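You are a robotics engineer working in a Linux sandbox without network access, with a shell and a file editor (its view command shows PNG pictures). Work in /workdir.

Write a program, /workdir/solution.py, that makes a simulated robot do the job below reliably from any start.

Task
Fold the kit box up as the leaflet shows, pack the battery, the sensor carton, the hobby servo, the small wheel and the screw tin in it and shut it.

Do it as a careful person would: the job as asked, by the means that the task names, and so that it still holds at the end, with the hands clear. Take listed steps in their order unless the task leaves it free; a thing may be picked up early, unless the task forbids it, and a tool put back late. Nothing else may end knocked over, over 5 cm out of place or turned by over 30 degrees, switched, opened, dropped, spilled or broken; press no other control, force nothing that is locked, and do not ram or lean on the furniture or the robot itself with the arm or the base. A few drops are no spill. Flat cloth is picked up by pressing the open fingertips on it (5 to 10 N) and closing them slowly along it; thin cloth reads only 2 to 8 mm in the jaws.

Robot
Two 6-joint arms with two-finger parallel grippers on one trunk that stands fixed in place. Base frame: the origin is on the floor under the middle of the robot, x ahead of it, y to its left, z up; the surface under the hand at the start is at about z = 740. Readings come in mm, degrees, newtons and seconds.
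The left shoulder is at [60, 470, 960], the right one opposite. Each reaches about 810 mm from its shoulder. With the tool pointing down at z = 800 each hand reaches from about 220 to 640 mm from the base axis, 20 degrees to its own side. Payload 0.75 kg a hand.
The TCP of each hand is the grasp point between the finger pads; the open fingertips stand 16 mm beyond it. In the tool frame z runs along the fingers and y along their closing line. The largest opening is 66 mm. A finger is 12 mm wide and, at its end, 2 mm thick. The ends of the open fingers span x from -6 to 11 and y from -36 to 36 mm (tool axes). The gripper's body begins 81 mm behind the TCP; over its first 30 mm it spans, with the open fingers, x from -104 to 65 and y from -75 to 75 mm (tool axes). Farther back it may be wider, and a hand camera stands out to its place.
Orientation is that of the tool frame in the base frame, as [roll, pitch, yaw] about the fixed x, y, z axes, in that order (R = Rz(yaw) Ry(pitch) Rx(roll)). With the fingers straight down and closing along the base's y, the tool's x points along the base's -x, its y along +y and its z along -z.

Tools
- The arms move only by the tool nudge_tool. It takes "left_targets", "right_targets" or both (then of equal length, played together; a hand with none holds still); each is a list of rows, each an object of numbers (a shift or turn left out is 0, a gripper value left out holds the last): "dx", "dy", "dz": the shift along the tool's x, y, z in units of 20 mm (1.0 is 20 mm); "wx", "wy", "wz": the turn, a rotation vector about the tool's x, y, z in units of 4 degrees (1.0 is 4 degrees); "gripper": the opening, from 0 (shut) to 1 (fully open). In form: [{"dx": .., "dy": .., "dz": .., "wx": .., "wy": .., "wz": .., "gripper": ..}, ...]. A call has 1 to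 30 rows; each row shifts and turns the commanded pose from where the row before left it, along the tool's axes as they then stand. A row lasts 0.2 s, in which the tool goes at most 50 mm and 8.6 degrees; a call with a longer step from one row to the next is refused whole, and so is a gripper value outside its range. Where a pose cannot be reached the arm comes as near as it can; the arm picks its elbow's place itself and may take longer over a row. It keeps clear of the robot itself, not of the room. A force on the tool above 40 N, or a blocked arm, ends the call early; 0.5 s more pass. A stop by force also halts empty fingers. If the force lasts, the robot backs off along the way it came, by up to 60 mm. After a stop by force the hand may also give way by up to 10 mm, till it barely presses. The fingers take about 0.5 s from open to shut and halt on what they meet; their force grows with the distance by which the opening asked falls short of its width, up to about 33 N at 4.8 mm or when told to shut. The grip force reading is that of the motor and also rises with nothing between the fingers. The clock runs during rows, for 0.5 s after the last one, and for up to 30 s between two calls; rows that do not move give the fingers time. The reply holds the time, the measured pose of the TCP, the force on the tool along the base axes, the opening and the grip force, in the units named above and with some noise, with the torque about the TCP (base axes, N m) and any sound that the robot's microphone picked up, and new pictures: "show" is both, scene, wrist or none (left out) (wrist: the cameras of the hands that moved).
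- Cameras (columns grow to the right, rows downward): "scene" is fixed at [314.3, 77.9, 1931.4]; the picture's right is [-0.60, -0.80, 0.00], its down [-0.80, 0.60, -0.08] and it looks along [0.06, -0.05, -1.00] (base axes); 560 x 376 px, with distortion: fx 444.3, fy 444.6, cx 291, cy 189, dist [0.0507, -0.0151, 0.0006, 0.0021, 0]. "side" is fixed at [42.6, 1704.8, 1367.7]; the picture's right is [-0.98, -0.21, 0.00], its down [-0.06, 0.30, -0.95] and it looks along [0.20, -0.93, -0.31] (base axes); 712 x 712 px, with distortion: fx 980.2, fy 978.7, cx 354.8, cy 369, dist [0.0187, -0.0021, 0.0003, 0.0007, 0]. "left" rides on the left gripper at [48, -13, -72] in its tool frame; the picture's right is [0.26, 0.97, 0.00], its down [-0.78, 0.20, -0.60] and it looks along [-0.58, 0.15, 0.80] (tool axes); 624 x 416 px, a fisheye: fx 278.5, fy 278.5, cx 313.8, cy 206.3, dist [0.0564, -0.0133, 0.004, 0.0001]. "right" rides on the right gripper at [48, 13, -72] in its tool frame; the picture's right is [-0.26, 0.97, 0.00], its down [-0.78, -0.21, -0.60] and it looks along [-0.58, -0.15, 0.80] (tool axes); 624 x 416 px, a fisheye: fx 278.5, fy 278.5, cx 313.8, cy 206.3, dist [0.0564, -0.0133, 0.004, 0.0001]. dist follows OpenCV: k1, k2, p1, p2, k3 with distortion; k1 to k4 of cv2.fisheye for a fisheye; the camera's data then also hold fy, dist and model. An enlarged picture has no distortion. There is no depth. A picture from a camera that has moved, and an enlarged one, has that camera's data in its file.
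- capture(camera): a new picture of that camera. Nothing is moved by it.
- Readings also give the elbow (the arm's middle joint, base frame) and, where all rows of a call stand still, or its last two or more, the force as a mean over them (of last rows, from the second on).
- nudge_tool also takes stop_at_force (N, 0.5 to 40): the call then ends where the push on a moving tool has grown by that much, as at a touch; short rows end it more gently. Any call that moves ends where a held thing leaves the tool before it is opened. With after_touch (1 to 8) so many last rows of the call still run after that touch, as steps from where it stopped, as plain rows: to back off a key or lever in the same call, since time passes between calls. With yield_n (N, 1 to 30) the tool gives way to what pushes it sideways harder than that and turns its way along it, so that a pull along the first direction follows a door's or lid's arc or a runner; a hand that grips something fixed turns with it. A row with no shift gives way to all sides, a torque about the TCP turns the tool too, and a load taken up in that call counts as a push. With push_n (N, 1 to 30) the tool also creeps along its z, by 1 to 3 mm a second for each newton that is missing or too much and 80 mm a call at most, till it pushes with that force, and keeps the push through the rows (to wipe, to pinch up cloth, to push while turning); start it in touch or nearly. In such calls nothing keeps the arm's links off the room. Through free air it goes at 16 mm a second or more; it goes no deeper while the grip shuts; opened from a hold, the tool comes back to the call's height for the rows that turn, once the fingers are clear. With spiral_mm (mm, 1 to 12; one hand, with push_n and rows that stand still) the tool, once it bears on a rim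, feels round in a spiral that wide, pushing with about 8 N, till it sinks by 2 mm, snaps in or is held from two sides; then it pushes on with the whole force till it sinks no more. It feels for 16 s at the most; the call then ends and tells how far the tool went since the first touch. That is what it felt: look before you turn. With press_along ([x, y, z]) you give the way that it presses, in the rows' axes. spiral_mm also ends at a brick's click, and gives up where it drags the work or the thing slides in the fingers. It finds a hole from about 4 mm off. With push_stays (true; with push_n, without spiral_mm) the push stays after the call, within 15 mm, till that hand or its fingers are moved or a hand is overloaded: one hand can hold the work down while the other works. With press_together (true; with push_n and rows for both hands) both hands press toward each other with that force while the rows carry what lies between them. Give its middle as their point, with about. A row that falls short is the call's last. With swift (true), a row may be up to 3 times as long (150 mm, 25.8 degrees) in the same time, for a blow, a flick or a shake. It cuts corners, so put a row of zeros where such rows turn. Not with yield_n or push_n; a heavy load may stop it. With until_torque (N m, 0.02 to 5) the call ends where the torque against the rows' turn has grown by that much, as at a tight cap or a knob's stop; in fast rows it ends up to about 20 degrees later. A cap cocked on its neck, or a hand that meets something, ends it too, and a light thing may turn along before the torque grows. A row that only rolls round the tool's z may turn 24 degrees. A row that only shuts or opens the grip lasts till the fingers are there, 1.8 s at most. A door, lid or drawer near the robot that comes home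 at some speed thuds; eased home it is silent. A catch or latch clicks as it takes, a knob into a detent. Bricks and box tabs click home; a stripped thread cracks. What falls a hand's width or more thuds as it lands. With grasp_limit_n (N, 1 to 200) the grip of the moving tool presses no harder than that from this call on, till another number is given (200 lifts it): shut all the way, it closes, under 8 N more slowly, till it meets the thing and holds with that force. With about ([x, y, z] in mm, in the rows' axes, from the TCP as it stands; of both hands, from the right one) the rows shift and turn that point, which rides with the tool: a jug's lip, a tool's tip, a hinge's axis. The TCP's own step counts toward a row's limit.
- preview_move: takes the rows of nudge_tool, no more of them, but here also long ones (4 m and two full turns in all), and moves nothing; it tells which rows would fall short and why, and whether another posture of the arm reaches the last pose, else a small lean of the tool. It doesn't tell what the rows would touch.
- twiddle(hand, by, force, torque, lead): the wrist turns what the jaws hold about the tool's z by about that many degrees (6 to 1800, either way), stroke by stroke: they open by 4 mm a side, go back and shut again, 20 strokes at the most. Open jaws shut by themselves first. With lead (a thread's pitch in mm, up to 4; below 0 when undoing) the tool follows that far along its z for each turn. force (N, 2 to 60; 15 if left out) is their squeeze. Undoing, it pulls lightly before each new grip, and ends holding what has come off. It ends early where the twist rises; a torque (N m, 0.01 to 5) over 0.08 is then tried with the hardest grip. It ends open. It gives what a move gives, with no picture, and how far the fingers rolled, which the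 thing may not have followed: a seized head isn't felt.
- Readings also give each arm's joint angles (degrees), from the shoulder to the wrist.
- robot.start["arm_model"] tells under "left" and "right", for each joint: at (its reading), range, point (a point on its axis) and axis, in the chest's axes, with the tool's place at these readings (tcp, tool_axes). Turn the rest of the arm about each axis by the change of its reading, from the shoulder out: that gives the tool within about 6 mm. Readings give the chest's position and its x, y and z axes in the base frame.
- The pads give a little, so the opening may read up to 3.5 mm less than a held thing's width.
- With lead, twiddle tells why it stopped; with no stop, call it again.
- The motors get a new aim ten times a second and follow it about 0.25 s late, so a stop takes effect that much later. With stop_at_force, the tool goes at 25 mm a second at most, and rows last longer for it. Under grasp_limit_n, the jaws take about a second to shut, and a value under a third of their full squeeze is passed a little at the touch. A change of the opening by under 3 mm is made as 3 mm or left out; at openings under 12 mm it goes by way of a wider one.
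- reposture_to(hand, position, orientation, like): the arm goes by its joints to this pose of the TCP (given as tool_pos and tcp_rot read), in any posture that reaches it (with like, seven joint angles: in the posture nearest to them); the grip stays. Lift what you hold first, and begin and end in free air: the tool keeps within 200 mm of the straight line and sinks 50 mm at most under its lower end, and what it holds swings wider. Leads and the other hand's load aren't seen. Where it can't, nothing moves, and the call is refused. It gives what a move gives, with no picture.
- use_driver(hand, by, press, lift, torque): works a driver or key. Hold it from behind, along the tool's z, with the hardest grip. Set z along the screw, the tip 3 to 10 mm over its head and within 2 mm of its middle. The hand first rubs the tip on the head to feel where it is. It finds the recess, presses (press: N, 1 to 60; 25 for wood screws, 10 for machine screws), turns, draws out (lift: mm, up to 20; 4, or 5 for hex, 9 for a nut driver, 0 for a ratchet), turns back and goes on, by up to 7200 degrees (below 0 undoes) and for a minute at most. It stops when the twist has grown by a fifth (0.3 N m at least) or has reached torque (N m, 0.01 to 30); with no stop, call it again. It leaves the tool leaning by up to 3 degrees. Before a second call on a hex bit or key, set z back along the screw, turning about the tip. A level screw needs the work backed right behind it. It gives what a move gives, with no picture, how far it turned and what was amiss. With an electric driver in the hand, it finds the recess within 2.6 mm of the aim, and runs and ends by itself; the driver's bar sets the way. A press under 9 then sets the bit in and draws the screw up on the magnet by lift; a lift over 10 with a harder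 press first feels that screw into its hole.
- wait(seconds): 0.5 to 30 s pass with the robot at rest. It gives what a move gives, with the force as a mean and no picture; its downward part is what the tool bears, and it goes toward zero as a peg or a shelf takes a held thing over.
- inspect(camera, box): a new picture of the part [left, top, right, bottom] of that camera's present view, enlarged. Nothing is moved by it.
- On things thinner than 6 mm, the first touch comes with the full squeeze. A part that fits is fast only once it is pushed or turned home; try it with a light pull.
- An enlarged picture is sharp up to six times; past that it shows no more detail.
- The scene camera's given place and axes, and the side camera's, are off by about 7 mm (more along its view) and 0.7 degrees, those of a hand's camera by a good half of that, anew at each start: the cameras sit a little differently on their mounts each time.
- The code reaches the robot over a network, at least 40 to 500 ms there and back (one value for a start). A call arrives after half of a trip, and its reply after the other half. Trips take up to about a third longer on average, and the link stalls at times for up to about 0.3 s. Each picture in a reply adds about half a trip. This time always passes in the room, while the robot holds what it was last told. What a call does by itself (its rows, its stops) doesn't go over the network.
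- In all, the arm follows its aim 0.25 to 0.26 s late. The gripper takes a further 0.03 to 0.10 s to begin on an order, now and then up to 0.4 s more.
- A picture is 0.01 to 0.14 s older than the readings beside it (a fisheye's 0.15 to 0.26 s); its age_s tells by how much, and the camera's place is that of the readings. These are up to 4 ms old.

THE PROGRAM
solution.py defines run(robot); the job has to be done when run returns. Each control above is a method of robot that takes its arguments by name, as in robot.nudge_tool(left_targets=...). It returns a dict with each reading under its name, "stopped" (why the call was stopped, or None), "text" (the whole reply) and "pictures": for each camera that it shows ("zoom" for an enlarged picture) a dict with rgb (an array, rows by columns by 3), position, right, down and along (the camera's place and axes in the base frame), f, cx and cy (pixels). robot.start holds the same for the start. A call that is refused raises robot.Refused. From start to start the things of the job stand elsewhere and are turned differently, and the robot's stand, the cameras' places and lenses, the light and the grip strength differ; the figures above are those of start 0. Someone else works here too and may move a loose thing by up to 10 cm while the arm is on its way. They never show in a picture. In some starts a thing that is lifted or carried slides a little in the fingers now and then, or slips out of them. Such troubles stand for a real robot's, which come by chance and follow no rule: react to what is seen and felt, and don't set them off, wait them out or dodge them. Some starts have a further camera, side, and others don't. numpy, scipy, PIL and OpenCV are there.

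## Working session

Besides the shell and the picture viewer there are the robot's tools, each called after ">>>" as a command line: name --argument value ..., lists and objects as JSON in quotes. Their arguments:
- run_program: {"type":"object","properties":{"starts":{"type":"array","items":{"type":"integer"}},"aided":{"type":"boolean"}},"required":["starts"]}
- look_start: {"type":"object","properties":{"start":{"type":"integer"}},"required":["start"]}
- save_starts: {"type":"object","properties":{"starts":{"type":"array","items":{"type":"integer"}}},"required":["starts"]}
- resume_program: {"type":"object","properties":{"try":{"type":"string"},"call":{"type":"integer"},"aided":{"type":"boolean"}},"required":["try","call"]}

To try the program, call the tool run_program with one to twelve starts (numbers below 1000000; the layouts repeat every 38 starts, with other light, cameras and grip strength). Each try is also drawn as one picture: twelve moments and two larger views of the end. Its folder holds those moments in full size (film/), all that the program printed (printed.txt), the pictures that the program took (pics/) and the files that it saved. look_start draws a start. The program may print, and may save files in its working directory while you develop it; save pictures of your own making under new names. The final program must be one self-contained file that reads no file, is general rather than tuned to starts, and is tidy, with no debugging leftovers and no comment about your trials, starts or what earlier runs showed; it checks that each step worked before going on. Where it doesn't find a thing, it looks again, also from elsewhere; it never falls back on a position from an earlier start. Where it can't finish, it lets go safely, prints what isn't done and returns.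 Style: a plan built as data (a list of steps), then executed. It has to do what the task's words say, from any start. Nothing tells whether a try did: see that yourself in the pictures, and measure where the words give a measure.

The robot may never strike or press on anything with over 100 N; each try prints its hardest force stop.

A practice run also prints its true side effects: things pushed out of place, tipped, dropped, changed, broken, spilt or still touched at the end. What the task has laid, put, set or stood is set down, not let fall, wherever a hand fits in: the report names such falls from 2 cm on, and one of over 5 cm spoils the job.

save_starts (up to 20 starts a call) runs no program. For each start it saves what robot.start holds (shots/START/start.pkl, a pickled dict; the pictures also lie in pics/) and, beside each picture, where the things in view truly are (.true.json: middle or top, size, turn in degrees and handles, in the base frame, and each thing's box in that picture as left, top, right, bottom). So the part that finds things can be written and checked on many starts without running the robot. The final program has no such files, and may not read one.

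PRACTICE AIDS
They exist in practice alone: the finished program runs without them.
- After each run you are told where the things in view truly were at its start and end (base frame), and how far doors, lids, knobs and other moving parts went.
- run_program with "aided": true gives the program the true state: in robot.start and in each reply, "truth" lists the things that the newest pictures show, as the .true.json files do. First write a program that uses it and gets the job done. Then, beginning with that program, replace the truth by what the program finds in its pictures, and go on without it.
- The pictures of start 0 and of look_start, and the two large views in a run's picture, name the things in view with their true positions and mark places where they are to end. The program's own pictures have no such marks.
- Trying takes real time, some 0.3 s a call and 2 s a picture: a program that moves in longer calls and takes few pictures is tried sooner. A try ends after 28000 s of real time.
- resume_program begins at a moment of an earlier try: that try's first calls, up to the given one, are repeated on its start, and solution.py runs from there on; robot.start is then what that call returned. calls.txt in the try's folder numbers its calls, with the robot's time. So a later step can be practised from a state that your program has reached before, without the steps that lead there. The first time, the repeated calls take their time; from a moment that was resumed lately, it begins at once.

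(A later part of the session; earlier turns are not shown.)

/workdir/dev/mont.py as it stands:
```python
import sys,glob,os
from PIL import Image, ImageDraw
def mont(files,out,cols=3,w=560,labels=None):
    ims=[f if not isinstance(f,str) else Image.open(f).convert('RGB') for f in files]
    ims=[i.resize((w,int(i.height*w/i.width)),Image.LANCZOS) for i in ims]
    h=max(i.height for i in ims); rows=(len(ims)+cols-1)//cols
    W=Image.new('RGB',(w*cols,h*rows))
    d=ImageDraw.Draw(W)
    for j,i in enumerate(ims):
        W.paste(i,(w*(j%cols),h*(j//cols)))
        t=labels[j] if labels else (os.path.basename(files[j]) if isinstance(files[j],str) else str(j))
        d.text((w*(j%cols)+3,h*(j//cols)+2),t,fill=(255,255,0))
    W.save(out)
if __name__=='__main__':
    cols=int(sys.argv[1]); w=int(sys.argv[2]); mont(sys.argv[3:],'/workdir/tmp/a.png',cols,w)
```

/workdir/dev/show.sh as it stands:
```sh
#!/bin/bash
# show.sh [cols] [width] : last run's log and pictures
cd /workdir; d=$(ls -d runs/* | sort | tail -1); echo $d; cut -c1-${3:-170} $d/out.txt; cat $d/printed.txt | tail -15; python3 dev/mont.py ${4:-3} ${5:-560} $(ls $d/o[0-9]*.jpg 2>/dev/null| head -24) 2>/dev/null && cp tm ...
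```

```bash
cd /workdir; dev/show.sh 5 330 230 3 540
```

```text
runs/039_start0
   hand gap 37.0
50 ear t=128 l tip [-39.1 -68.   18.8] F [ 2.9 -2.6  1.3] w 30.8 | r tip [ 2.4 49.1  3.7] F [-1.5  0.1 23.8] w 0.0
[-3.7 -0.8 -3.2]
51 ear side Lback_ear=-43 Lfront_ear=148 Lside=89 Rback_ear=-37 Rside=93 box [406.0, 50.0, 741.0] -179.0
   hand gap 47.0
55 ear t=142 l tip [ 38.  -64.1  16.8] F [ 1.4 -2.4  1.2] w 30.0 | r tip [ 2.2 48.9  3.9] F [-0.6 -0.8 24.2] w 0.0
[ 2.7  3.  -1.2]
56 ear side Lfront_ear=86 Lside=87 Rback_ear=-37 Rfront_ear=152 Rside=86 box [406.0, 50.0, 741.0] -179.0
58 look rel [404.8  45.2 179.9] moved [-0.2 -0.4 -0. ] Rside=82(1/14) Lside=86(41/50) Rfront_ear=97(3/20) Lfront_ear=87(7/27) all 146/235 0.2s | Lback_ear=-43 Lfront_ear=86 Lside=87 Rback_ear=-37 Rfront_ear=88 Rside=82 box [406.0,
58 ears t=146 l tip [   0.4 -149.8  130.3] F [ 0.7  0.5 -2.5] w 65.9 | r tip [ 1.9 48.5  3.8] F [-0.7 -1.2 26.5] w 0.0
61 look pre [406.   46.1 180. ] moved [1.2 0.8 0.1]  all 66/80 0.1s | Lback_ear=-43 Lfront_ear=86 Lside=87 Rback_ear=-37 Rside=82 box [406.0, 50.0, 741.0] -179.0
  land [57.1  1.  -1.3] [-8.4  3.3 -1.5] [-0.4  1.  26. ]
  shut [47.8  0.7 -1.8] [-8.8  2.9 -1.6] [-0.4  0.6 21.3] 56.7 12.4
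  turn [33.2 38.5 -1.4] [-7.5  4.6 -1.1] [-0.7  0.7 17.4] 52.9 12.2
66 look pin [405.4  44.  180. ] moved [-0.7 -2.1  0. ] inner=14(38/38) all 44/51 0.1s | inner_wall=13 Lback_ear=-43 Lfront_ear=86 Rback_ear=-37 Rfront_ear=88 Rside=82 wall_top=2 box [406.0, 50.0, 741.0] -179.0
66 pin t=165 l tip [  -1.5 -182.1   46.4] F [-2.5  2.3 -1.6] w 64.8 | r tip [ 2.9 66.6  3.5] F [ 3.1  4.4 28. ] w 0.0
  up [53.9 81.8 -2.7] [-1.5  3.8 -0.7]
68 up side front_wall=42 inner_wall=27 Lback_ear=-42 Lfront_ear=86 Rback_ear=-37 Rfront_ear=88 Rside=82 wall_top=10 box [406.0, 50.0, 741.0] -179.0
   hand gap 48.0
  over [-23.8  92.7  -2.4] [ 1.7 -0.9  0.9] [ 2.5  2.2 -2.4]
70 over side front_wall=90 inner_wall=27 Lback_ear=-42 Lfront_ear=90 Rback_ear=-37 Rfront_ear=91 Rside=82 wall_top=10 box [406.0, 50.0, 741.0] -179.0
72 look rel [407.2  46.1 179.9] moved [ 1.8  2.1 -0.1] front=44(8/8) inner=15(33/38) all 84/105 0.2s | front_wall=44 inner_wall=15 Lback_ear=-42 Lfront_ear=86 Lside=87 Rback_ear=-37 Rside=82 wall_top=2 box [406.0, 50.0, 741.0] -17
72 up t=179 l tip [   1.1 -152.1  133.5] F [ 2.7 -1.2  0. ] w 64.8 | r tip [ 4.8 69.   3.5] F [-0.8 -0.5 25.9] w 0.0
   hand gap 109.0
0 [-27.6  82.7  -2.4] [31.7 56.5 -2.3] [ 1.9 -5.   4.7] 64.8 0.0 [ 2.4  1.5 -0.8]
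74 r0 side front_wall=90 inner_wall=34 Lback_ear=-42 Lfront_ear=90 Rback_ear=-37 Rfront_ear=91 Rside=82 wall_top=15 box [406.0, 50.0, 741.0] -179.0
74  t=184 l tip [  2.4 -98.6  69.6] F [ 1.9 -5.   4.7] w 64.8 | r tip [ 4.8 68.9  3.6] F [-1.7  1.1 24.6] w 0.0
   hand gap 101.0
1 [-38.8  57.8  -2.7] [16.4 33.6 -3. ] [ 1.1 -1.   5.6] 60.2 1.4 [ 2.8 -0.2  2.6]
76 r1 side front_wall=90 inner_wall=41 Lback_ear=-42 Lfront_ear=90 Rback_ear=-37 Rfront_ear=95 Rside=83 wall_top=53 box [406.0, 50.0, 741.0] -179.0
76  t=186 l tip [  2.8 -85.4  45.7] F [ 1.1 -1.   5.6] w 60.2 | r tip [ 4.7 68.9  3.5] F [-1.8 -2.  25.1] w 0.0
   hand gap 79.0
2 [-26.1  30.    0. ] [ 8.8 20.4 -0.2] [3.3 0.6 5.6] 36.2 1.5 [ 0.1 -6.7  2.3]
78 r2 side front_wall=88 inner_wall=86 Lback_ear=-42 Lfront_ear=89 Rback_ear=-37 Rfront_ear=89 Rside=87 wall_top=64 box [406.0, 50.0, 741.0] -179.0
78  t=188 l tip [  0.1 -88.   25.2] F [3.3 0.6 5.6] w 36.2 | r tip [ 4.6 69.   3.4] F [-0.3 -3.5 26.4] w 0.0
   hand gap 56.0
3 [-16.8  24.2   0.5] [-0.3 24.   0.5] [ 2.9 -1.1  1.8] 16.5 2.8 [-0.5  2.4 -4.3]
80 r3 side front_wall=89 inner_wall=103 Lback_ear=-42 Lfront_ear=90 Rback_ear=-37 Rfront_ear=90 Rside=88 wall_top=64 box [406.0, 50.0, 741.0] -179.0
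80  t=190 l tip [ -0.5 -88.   24.1] F [ 2.9 -1.1  1.8] w 16.5 | r tip [ 4.8 68.9  3.7] F [-0.2 -0.1 24.3] w 0.0
[-9.7 23.7  0.9] [-1.6 23.7  0.9] [ 0.7 -0.  14. ] 8.1 33.5
82 shut side front_wall=90 inner_wall=113 Lback_ear=-42 Lfront_ear=90 Rback_ear=-37 Rfront_ear=90 Rside=88 wall_top=67 box [407.0, 50.0, 741.0] -179.0
82  t=192 l tip [ -0.9 -91.   23.7] F [ 0.7 -0.  14. ] w 8.1 | r tip [ 4.9 69.   3.6] F [-1.4 -2.1 21.5] w 0.0
83 look end [410.1  38.9 180. ] moved [ 2.8 -7.2  0.1]  all 39/70 0.1s | front_wall=51 inner_wall=60 Lback_ear=-42 Lfront_ear=86 Lside=88 Rback_ear=-37 Rside=88 wall_top=36 box [407.0, 50.0, 741.0] -179.0
84 end side front_wall=51 inner_wall=60 Lback_ear=-42 Lfront_ear=86 Lside=88 Rback_ear=-37 Rside=88 wall_top=36 box [407.0, 50.0, 741.0] -179.0
84 end t=195 l tip [  3.8 -67.2 131.2] F [ 2.6 -2.6  0.5] w 65.9 | r tip [ 7.9 61.8  3.7] F [-0.2 -0.8 24.2] w 0.0
```

View /workdir/tmp/a.png

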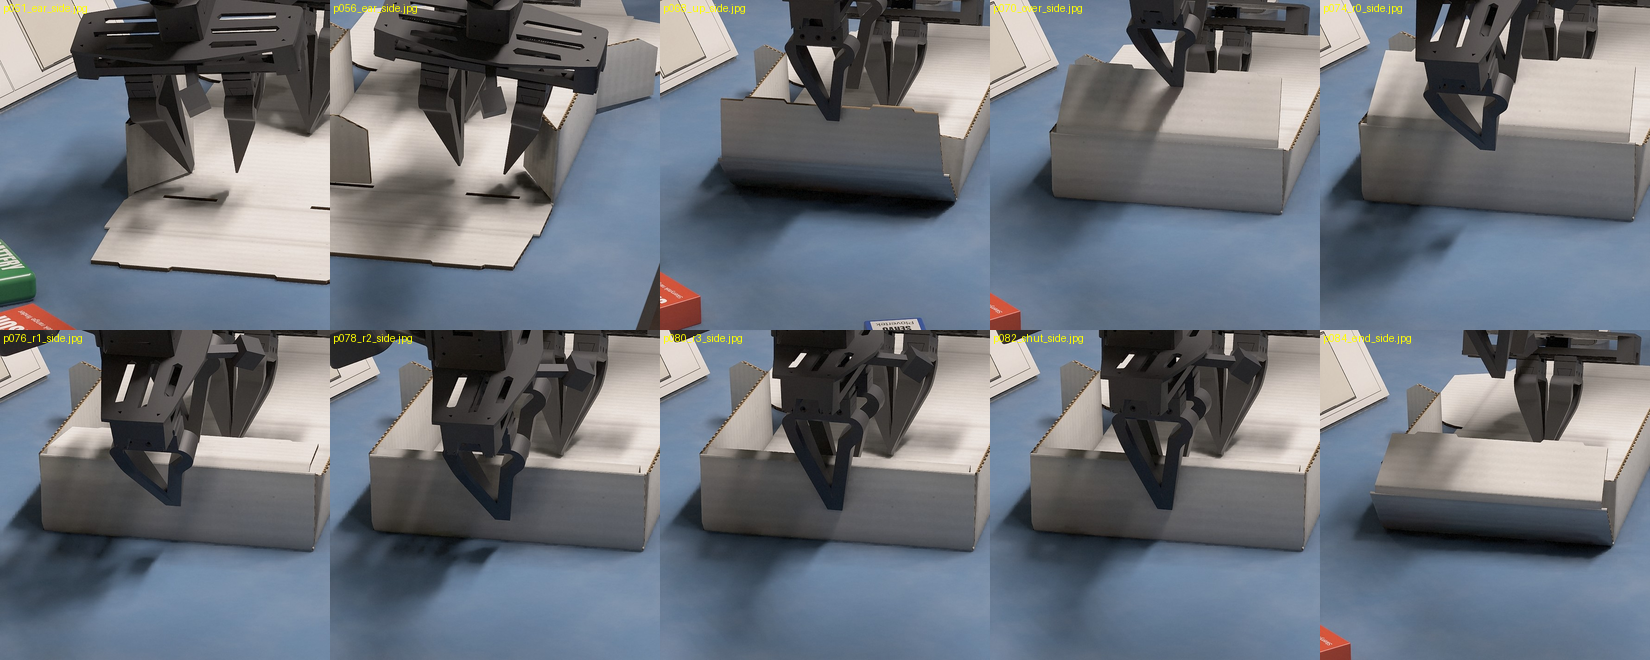

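```bash
cd /workdir && ls dev src && wc -l src/*.py dev/*.py
```

```text
dev:
build.sh
e1.py
e10.py
e11.py
e12.py
e13.py
e14.py
e15.py
e16.py
e17.py
e18.py
e19.py
e2.py
e20.py
e21.py
e22.py
e23.py
e24.py
e25.py
e3.py
e4.py
e5.py
e6.py
e7.py
e8.py
e9.py
fold1.py
fold2.py
fold3.py
harness.py
job0.py
lib0.py
mont.py
show.sh
util.py
vis0.py

src:
a_geom.py
b_arm.py
c_cam.py
d_box.py
e_track.py
   54 src/a_geom.py
  225 src/b_arm.py
  153 src/c_cam.py
  192 src/d_box.py
  105 src/e_track.py
   21 dev/e1.py
   14 dev/e10.py
   14 dev/e11.py
   19 dev/e12.py
   13 dev/e13.py
   18 dev/e14.py
   18 dev/e15.py
   15 dev/e16.py
   16 dev/e17.py
    9 dev/e18.py
   15 dev/e19.py
   13 dev/e2.py
   13 dev/e20.py
   16 dev/e21.py
   23 dev/e22.py
   21 dev/e23.py
   11 dev/e24.py
   28 dev/e25.py
   18 dev/e3.py
   50 dev/e4.py
   18 dev/e5.py
   20 dev/e6.py
   19 dev/e7.py
   22 dev/e8.py
   25 dev/e9.py
   51 dev/fold1.py
  114 dev/fold2.py
   36 dev/fold3.py
   93 dev/harness.py
   29 dev/job0.py
   57 dev/lib0.py
   15 dev/mont.py
   14 dev/util.py
   68 dev/vis0.py
 1675 total
```

```bash
cd /workdir && cat src/a_geom.py src/b_arm.py
```

```text
import numpy as np
import cv2
from scipy.optimize import least_squares
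from scipy.spatial.transform import Rotation

TABLE = 740.0
X, Y, Z = np.eye(3)


class Failed(Exception):
    """A step did not work and could not be put right."""


def vec(*a):
    return np.array(a, float)


def unit(v):
    v = np.asarray(v, float)
    return v / (np.linalg.norm(v, axis=-1, keepdims=True) + 1e-12)


def rot(w):
    """Rotation matrix of a rotation vector in degrees."""
    return cv2.Rodrigues(np.radians(np.asarray(w, float)))[0]


def rotvec(R):
    return Rotation.from_matrix(R).as_rotvec(degrees=True)


def nearest_rotation(A):
    u, _, v = np.linalg.svd(np.asarray(A, float))
    return u @ v


def sind(a):
    return np.sin(np.radians(a))


def cosd(a):
    return np.cos(np.radians(a))


def wrap(a, period=360.0):
    return (a + period / 2) % period - period / 2


def aim(fingers, camera):
    """Tool axes with the fingers along one direction and the camera on the side of another."""
    z = unit(fingers)
    x = unit(camera - np.dot(camera, z) * z)
    return np.column_stack([x, np.cross(z, x), z])


# ---------------------------------------------------------------- the arms

JOINTS = [0, 1, 3, 4, 5, 6]
TIP = vec(3.3, 0, 16.5)                        # middle of the shut fingertips, tool axes
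OPENING = 66.0
LINK_KG = vec(.8, .35, .4, .12, .65)
SAG = vec(0, .155, .125, .5, .3, 0)            # degrees that a joint gives per N m of weight
BAND = vec(.08, .08, .25, .14, .2, .14)        # degrees that a joint trails its aim ...
BAND_LOAD = vec(0, .09, .055, 0, 0, 0)         # ... and more per N m that it bears
GIVE = vec(.78, .18, .23, .65, .3, 3.)         # degrees per N m of push


class Way:
    """A point of a path: fingertip place, tool axes, opening (mm) and push (N)."""

    def __init__(self, p, R, grip=None, push=(0, 0, 0), step=None, dwell=0):
        self.p, self.R, self.grip, self.push = np.array(p, float), R, grip, np.array(push, float)
        self.step, self.dwell = step, dwell


class Arm:
    """Kinematics of one arm, as the motors read it and as calibrated against the blank."""

    def __init__(self, name, start):
        self.name = name
        self.side = 1 if name == 'left' else -1
        model = start['arm_model'][name]
        chest, axes = np.array(start['chest position']), np.array(start['chest axes']).T
        self.home = np.array(model['at'])[JOINTS]
        self.limits = np.array(model['range'])[JOINTS]
        self.points = np.array(model['point'])[JOINTS] @ axes.T + chest
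        self.axes = unit(np.array(model['axis'])[JOINTS] @ axes.T)
        self.tool = axes @ nearest_rotation(np.array(model['tool_axes']).T)
        self.tip0 = axes @ model['tcp'] + chest + self.tool @ TIP
        self.offset, self.droop, self.shift = np.zeros(6), np.zeros(6), np.zeros(3)
        self.mount, self.nudge = np.zeros(6), np.zeros(3)
        self.read(start)
        self.aimed = self.q + self.lead(self.q, np.zeros(6))
        self.trend = np.zeros(6)
        self.push = np.zeros(3)
        self.grip = self.width
        self.goal = self.pose()

    def chain(self, q):
        """Fingertip, tool axes, and a point and the direction of each joint's axis."""
        R, t, P, A = np.eye(3), np.zeros(3), np.empty((6, 3)), np.empty((6, 3))
        for i in range(6):
            P[i], A[i] = R @ self.points[i] + t, R @ self.axes[i]
            D = rot(A[i] * (q[i] - self.home[i]))
            R, t = D @ R, D @ (t - P[i]) + P[i]
        return R @ self.tip0 + t, R @ self.tool, P, A

    def weight(self, q):
        """Torque of the arm's own weight on each joint, N m."""
        p, R, P, A = self.chain(q)
        mids = np.vstack([(P[1:5] + P[2:6]) / 2, p + R @ vec(-18, 0, -116)])
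        borne = np.triu(np.ones((6, 5)), -1) * LINK_KG * 9.81e-3
        arm = (borne[:, :, None] * (mids[None] - P[:, None])).sum(1)
        return A[:, 1] * arm[:, 0] - A[:, 0] * arm[:, 1]

    def fk(self, q, true=True):
        if not true:
            return self.chain(q)[:2]
        p, R = self.chain(q + self.offset + self.droop * self.weight(q))[:2]
        return p + self.shift + self.nudge, R

    def ik(self, p, R, q, true=True):
        """Joint angles for a pose, found from q on; None if it is out of reach."""
        q = np.array(q, float)
        for _ in range(25):
            p0, R0 = self.fk(q, true)
            miss = np.r_[p - p0, np.radians(rotvec(R @ R0.T)) * 200]
            if np.abs(miss).max() < .03:
                return q
            tip, _, P, A = self.chain(q)
            J = np.r_[np.cross(A, tip - P).T, A.T * 200]
            step = np.degrees(J.T @ np.linalg.solve(J @ J.T + np.eye(6), miss))
            q += step * min(1, 25 / np.abs(step).max())
        return None

    def lead(self, q, trend, push=np.zeros(3)):
        """How far the aim must lie beyond q to make up for weight, friction and a push."""
        load = self.weight(q)
        tip, _, P, A = self.chain(q)
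        torque = np.cross(A, tip - P) @ push / 1000
        return -SAG * load + (BAND + BAND_LOAD * np.abs(load)) * trend + GIVE * torque

    def give(self):
        """How far the fingertips yield to a force: a matrix in mm per N."""
        tip, _, P, A = self.chain(self.q)
        J = np.cross(A, tip - P)
        return J.T @ (np.radians(GIVE)[:, None] * J) / 1000

    def read(self, reply):
        R = Rotation.from_euler('xyz', reply[self.name + '_tcp_rot'], degrees=True).as_matrix()
        self.reading = np.array(reply[self.name + '_tool_pos'], float), R
        q = np.array(reply[self.name + '_joint angles'])[JOINTS]
        fine = self.ik(self.reading[0] + R @ TIP, R, q, true=False)
        self.q = fine if fine is not None and np.abs(fine - q).max() < 1.5 else q
        self.width = reply[self.name + '_gripper_width']
        self.force = np.array(reply.get(self.name + '_mean force', reply[self.name + '_force']), float)

    def pose(self):
        return self.fk(self.q)

    def tip(self):
        return self.pose()[0]

    def stations(self, ways, step):
        """Cuts a path into rows: joint angles, opening and push for each."""
        (p0, R0), q, grip, push = self.pose(), self.q, self.grip, self.push
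        out = []
        for way in ways:
            turn = rotvec(way.R @ R0.T)
            stride = way.step or step
            n = int(np.ceil(max(np.linalg.norm(way.p - p0) / stride,
                                np.linalg.norm(turn) / min(6.5, stride * .6), 1e-3)))
            grip = grip if way.grip is None else way.grip
            for t in np.arange(1, n + 1) / n:
                nxt = self.ik(p0 + t * (way.p - p0), rot(turn * t) @ R0, q)
                if nxt is None or not self.allowed(nxt) or np.abs(nxt - q).max() > 30:
                    raise Failed('the %s arm cannot reach %s' % (self.name, np.round(way.p)))
                q = nxt
                out.append((q, grip, push + t * (way.push - push)))
            out += [out[-1]] * way.dwell
            p0, R0, push = way.p, way.R, way.push
        return out

    def allowed(self, q):
        return bool(np.all(q > self.limits[:, 0] + 3) and np.all(q < self.limits[:, 1] - 3))

    def row_to(self, aimed, grip):
        """The row that takes the commanded pose to these joint angles, or as far as a row goes."""
        (p0, R0), (p1, R1) = self.fk(self.aimed, False), self.fk(aimed, False)
        shift, turn = R0.T @ (p1 - R1 @ TIP - p0 + R0 @ TIP), rotvec(R0.T @ R1)
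        over = max(np.linalg.norm(shift) / 49, np.linalg.norm(turn) / 8.4)
        if over > 1:
            return self.row_to(self.aimed + (aimed - self.aimed) * .95 / over, grip)
        self.aimed, self.grip = aimed, grip
        values = np.r_[shift / 20, turn / 4, np.clip(grip / OPENING, 0, 1)]
        return dict(zip(('dx', 'dy', 'dz', 'wx', 'wy', 'wz', 'gripper'), map(float, values)))


class Hands:
    """Moves the two arms along paths of their true fingertips."""

    def __init__(self, robot):
        self.robot = robot
        self.left, self.right = Arm('left', robot.start), Arm('right', robot.start)
        self.arms = self.left, self.right
        self.reply = robot.start

    def call(self, tool, **args):
        reply = getattr(self.robot, tool)(**args)
        if 'left_tool_pos' in reply:
            self.reply = reply
            for arm in self.arms:
                arm.read(reply)
        return reply

    def play(self, tracks, **options):
        """Plays lists of stations. True if all rows ran."""
        n = max(map(len, tracks.values()))
        last = {arm: arm.q for arm in tracks}
        for first in range(0, n, 30):
            rows = {}
            for arm, track in tracks.items():
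                rows[arm.name + '_targets'] = mine = []
                for i in range(first, min(n, first + 30)):
                    q, grip, arm.push = track[min(i, len(track) - 1)]
                    arm.trend = np.clip(arm.trend + (q - last[arm]) / .1, -1, 1)
                    mine.append(arm.row_to(q + arm.lead(q, arm.trend, arm.push), grip))
                    last[arm] = q
            extra = {k: v for k, v in options.items() if k != 'show' or first + 30 >= n}
            reply = self.call('nudge_tool', **rows, **extra)
            if reply['stopped'] or any('out of reach' in key for key in reply):
                for arm in tracks:
                    arm.trend, arm.push = np.zeros(6), np.zeros(3)
                    arm.aimed = arm.q + arm.lead(arm.q, arm.trend)
                return False
        return True

    def move(self, paths, step=30, brace=None, **options):
        """paths: for each arm a Way or a list of them; step: mm a row; brace: a hand that pushes against them."""
        paths = {arm: ways if isinstance(ways, list) else [ways] for arm, ways in paths.items()}
        tracks = {arm: arm.stations(ways, step) for arm, ways in paths.items()}
        if brace:
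            track, = tracks.values()
            tracks[brace] = [(brace.q, brace.grip, vec(*-.6 * push[:2], brace.push[2])) for _, _, push in track]
        for arm, ways in paths.items():
            arm.goal = ways[-1].p, ways[-1].R
        return self.play(tracks, **options)

    def settle(self, *arms, within=1.0):
        """Takes out what is left between free hands and their goals."""
        for _ in range(3):
            rows = {}
            for arm in arms:
                miss = arm.ik(*arm.goal, arm.q)
                if miss is None or np.linalg.norm(arm.goal[0] - arm.tip()) < within:
                    continue
                want, miss = miss, miss - arm.q
                far = np.abs(miss) > .06
                same = np.sign(miss) == np.sign(arm.trend)
                arm.trend = np.where(far, np.sign(miss), arm.trend)
                aimed = np.where(same, arm.aimed + miss, want + arm.lead(want, arm.trend))
                rows[arm.name + '_targets'] = [arm.row_to(np.where(far, aimed, arm.aimed), arm.grip), {'dx': 0.}]
            if not rows:
                return
            self.call('nudge_tool', **rows)

    def swing(self, arm, p, R, like):
        """Goes by the joints to a pose in the posture near 'like'; the commanded pose is then exactly known."""
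        q = arm.ik(p, R, like)
        if q is None or not arm.allowed(q):
            raise Failed('the %s arm cannot reach %s' % (arm.name, np.round(p)))
        arm.trend, arm.push = np.sign(q - arm.q), np.zeros(3)
        aimed = q + arm.lead(q, arm.trend)
        tip, axes = arm.fk(aimed, False)
        self.call('reposture_to', hand=arm.name, position=list(map(float, tip - axes @ TIP)),
                  orientation=list(map(float, Rotation.from_matrix(axes).as_euler('xyz', degrees=True))),
                  like=list(map(float, np.insert(aimed, 2, 0))))
        arm.aimed, arm.goal = aimed, (np.array(p, float), R)
```

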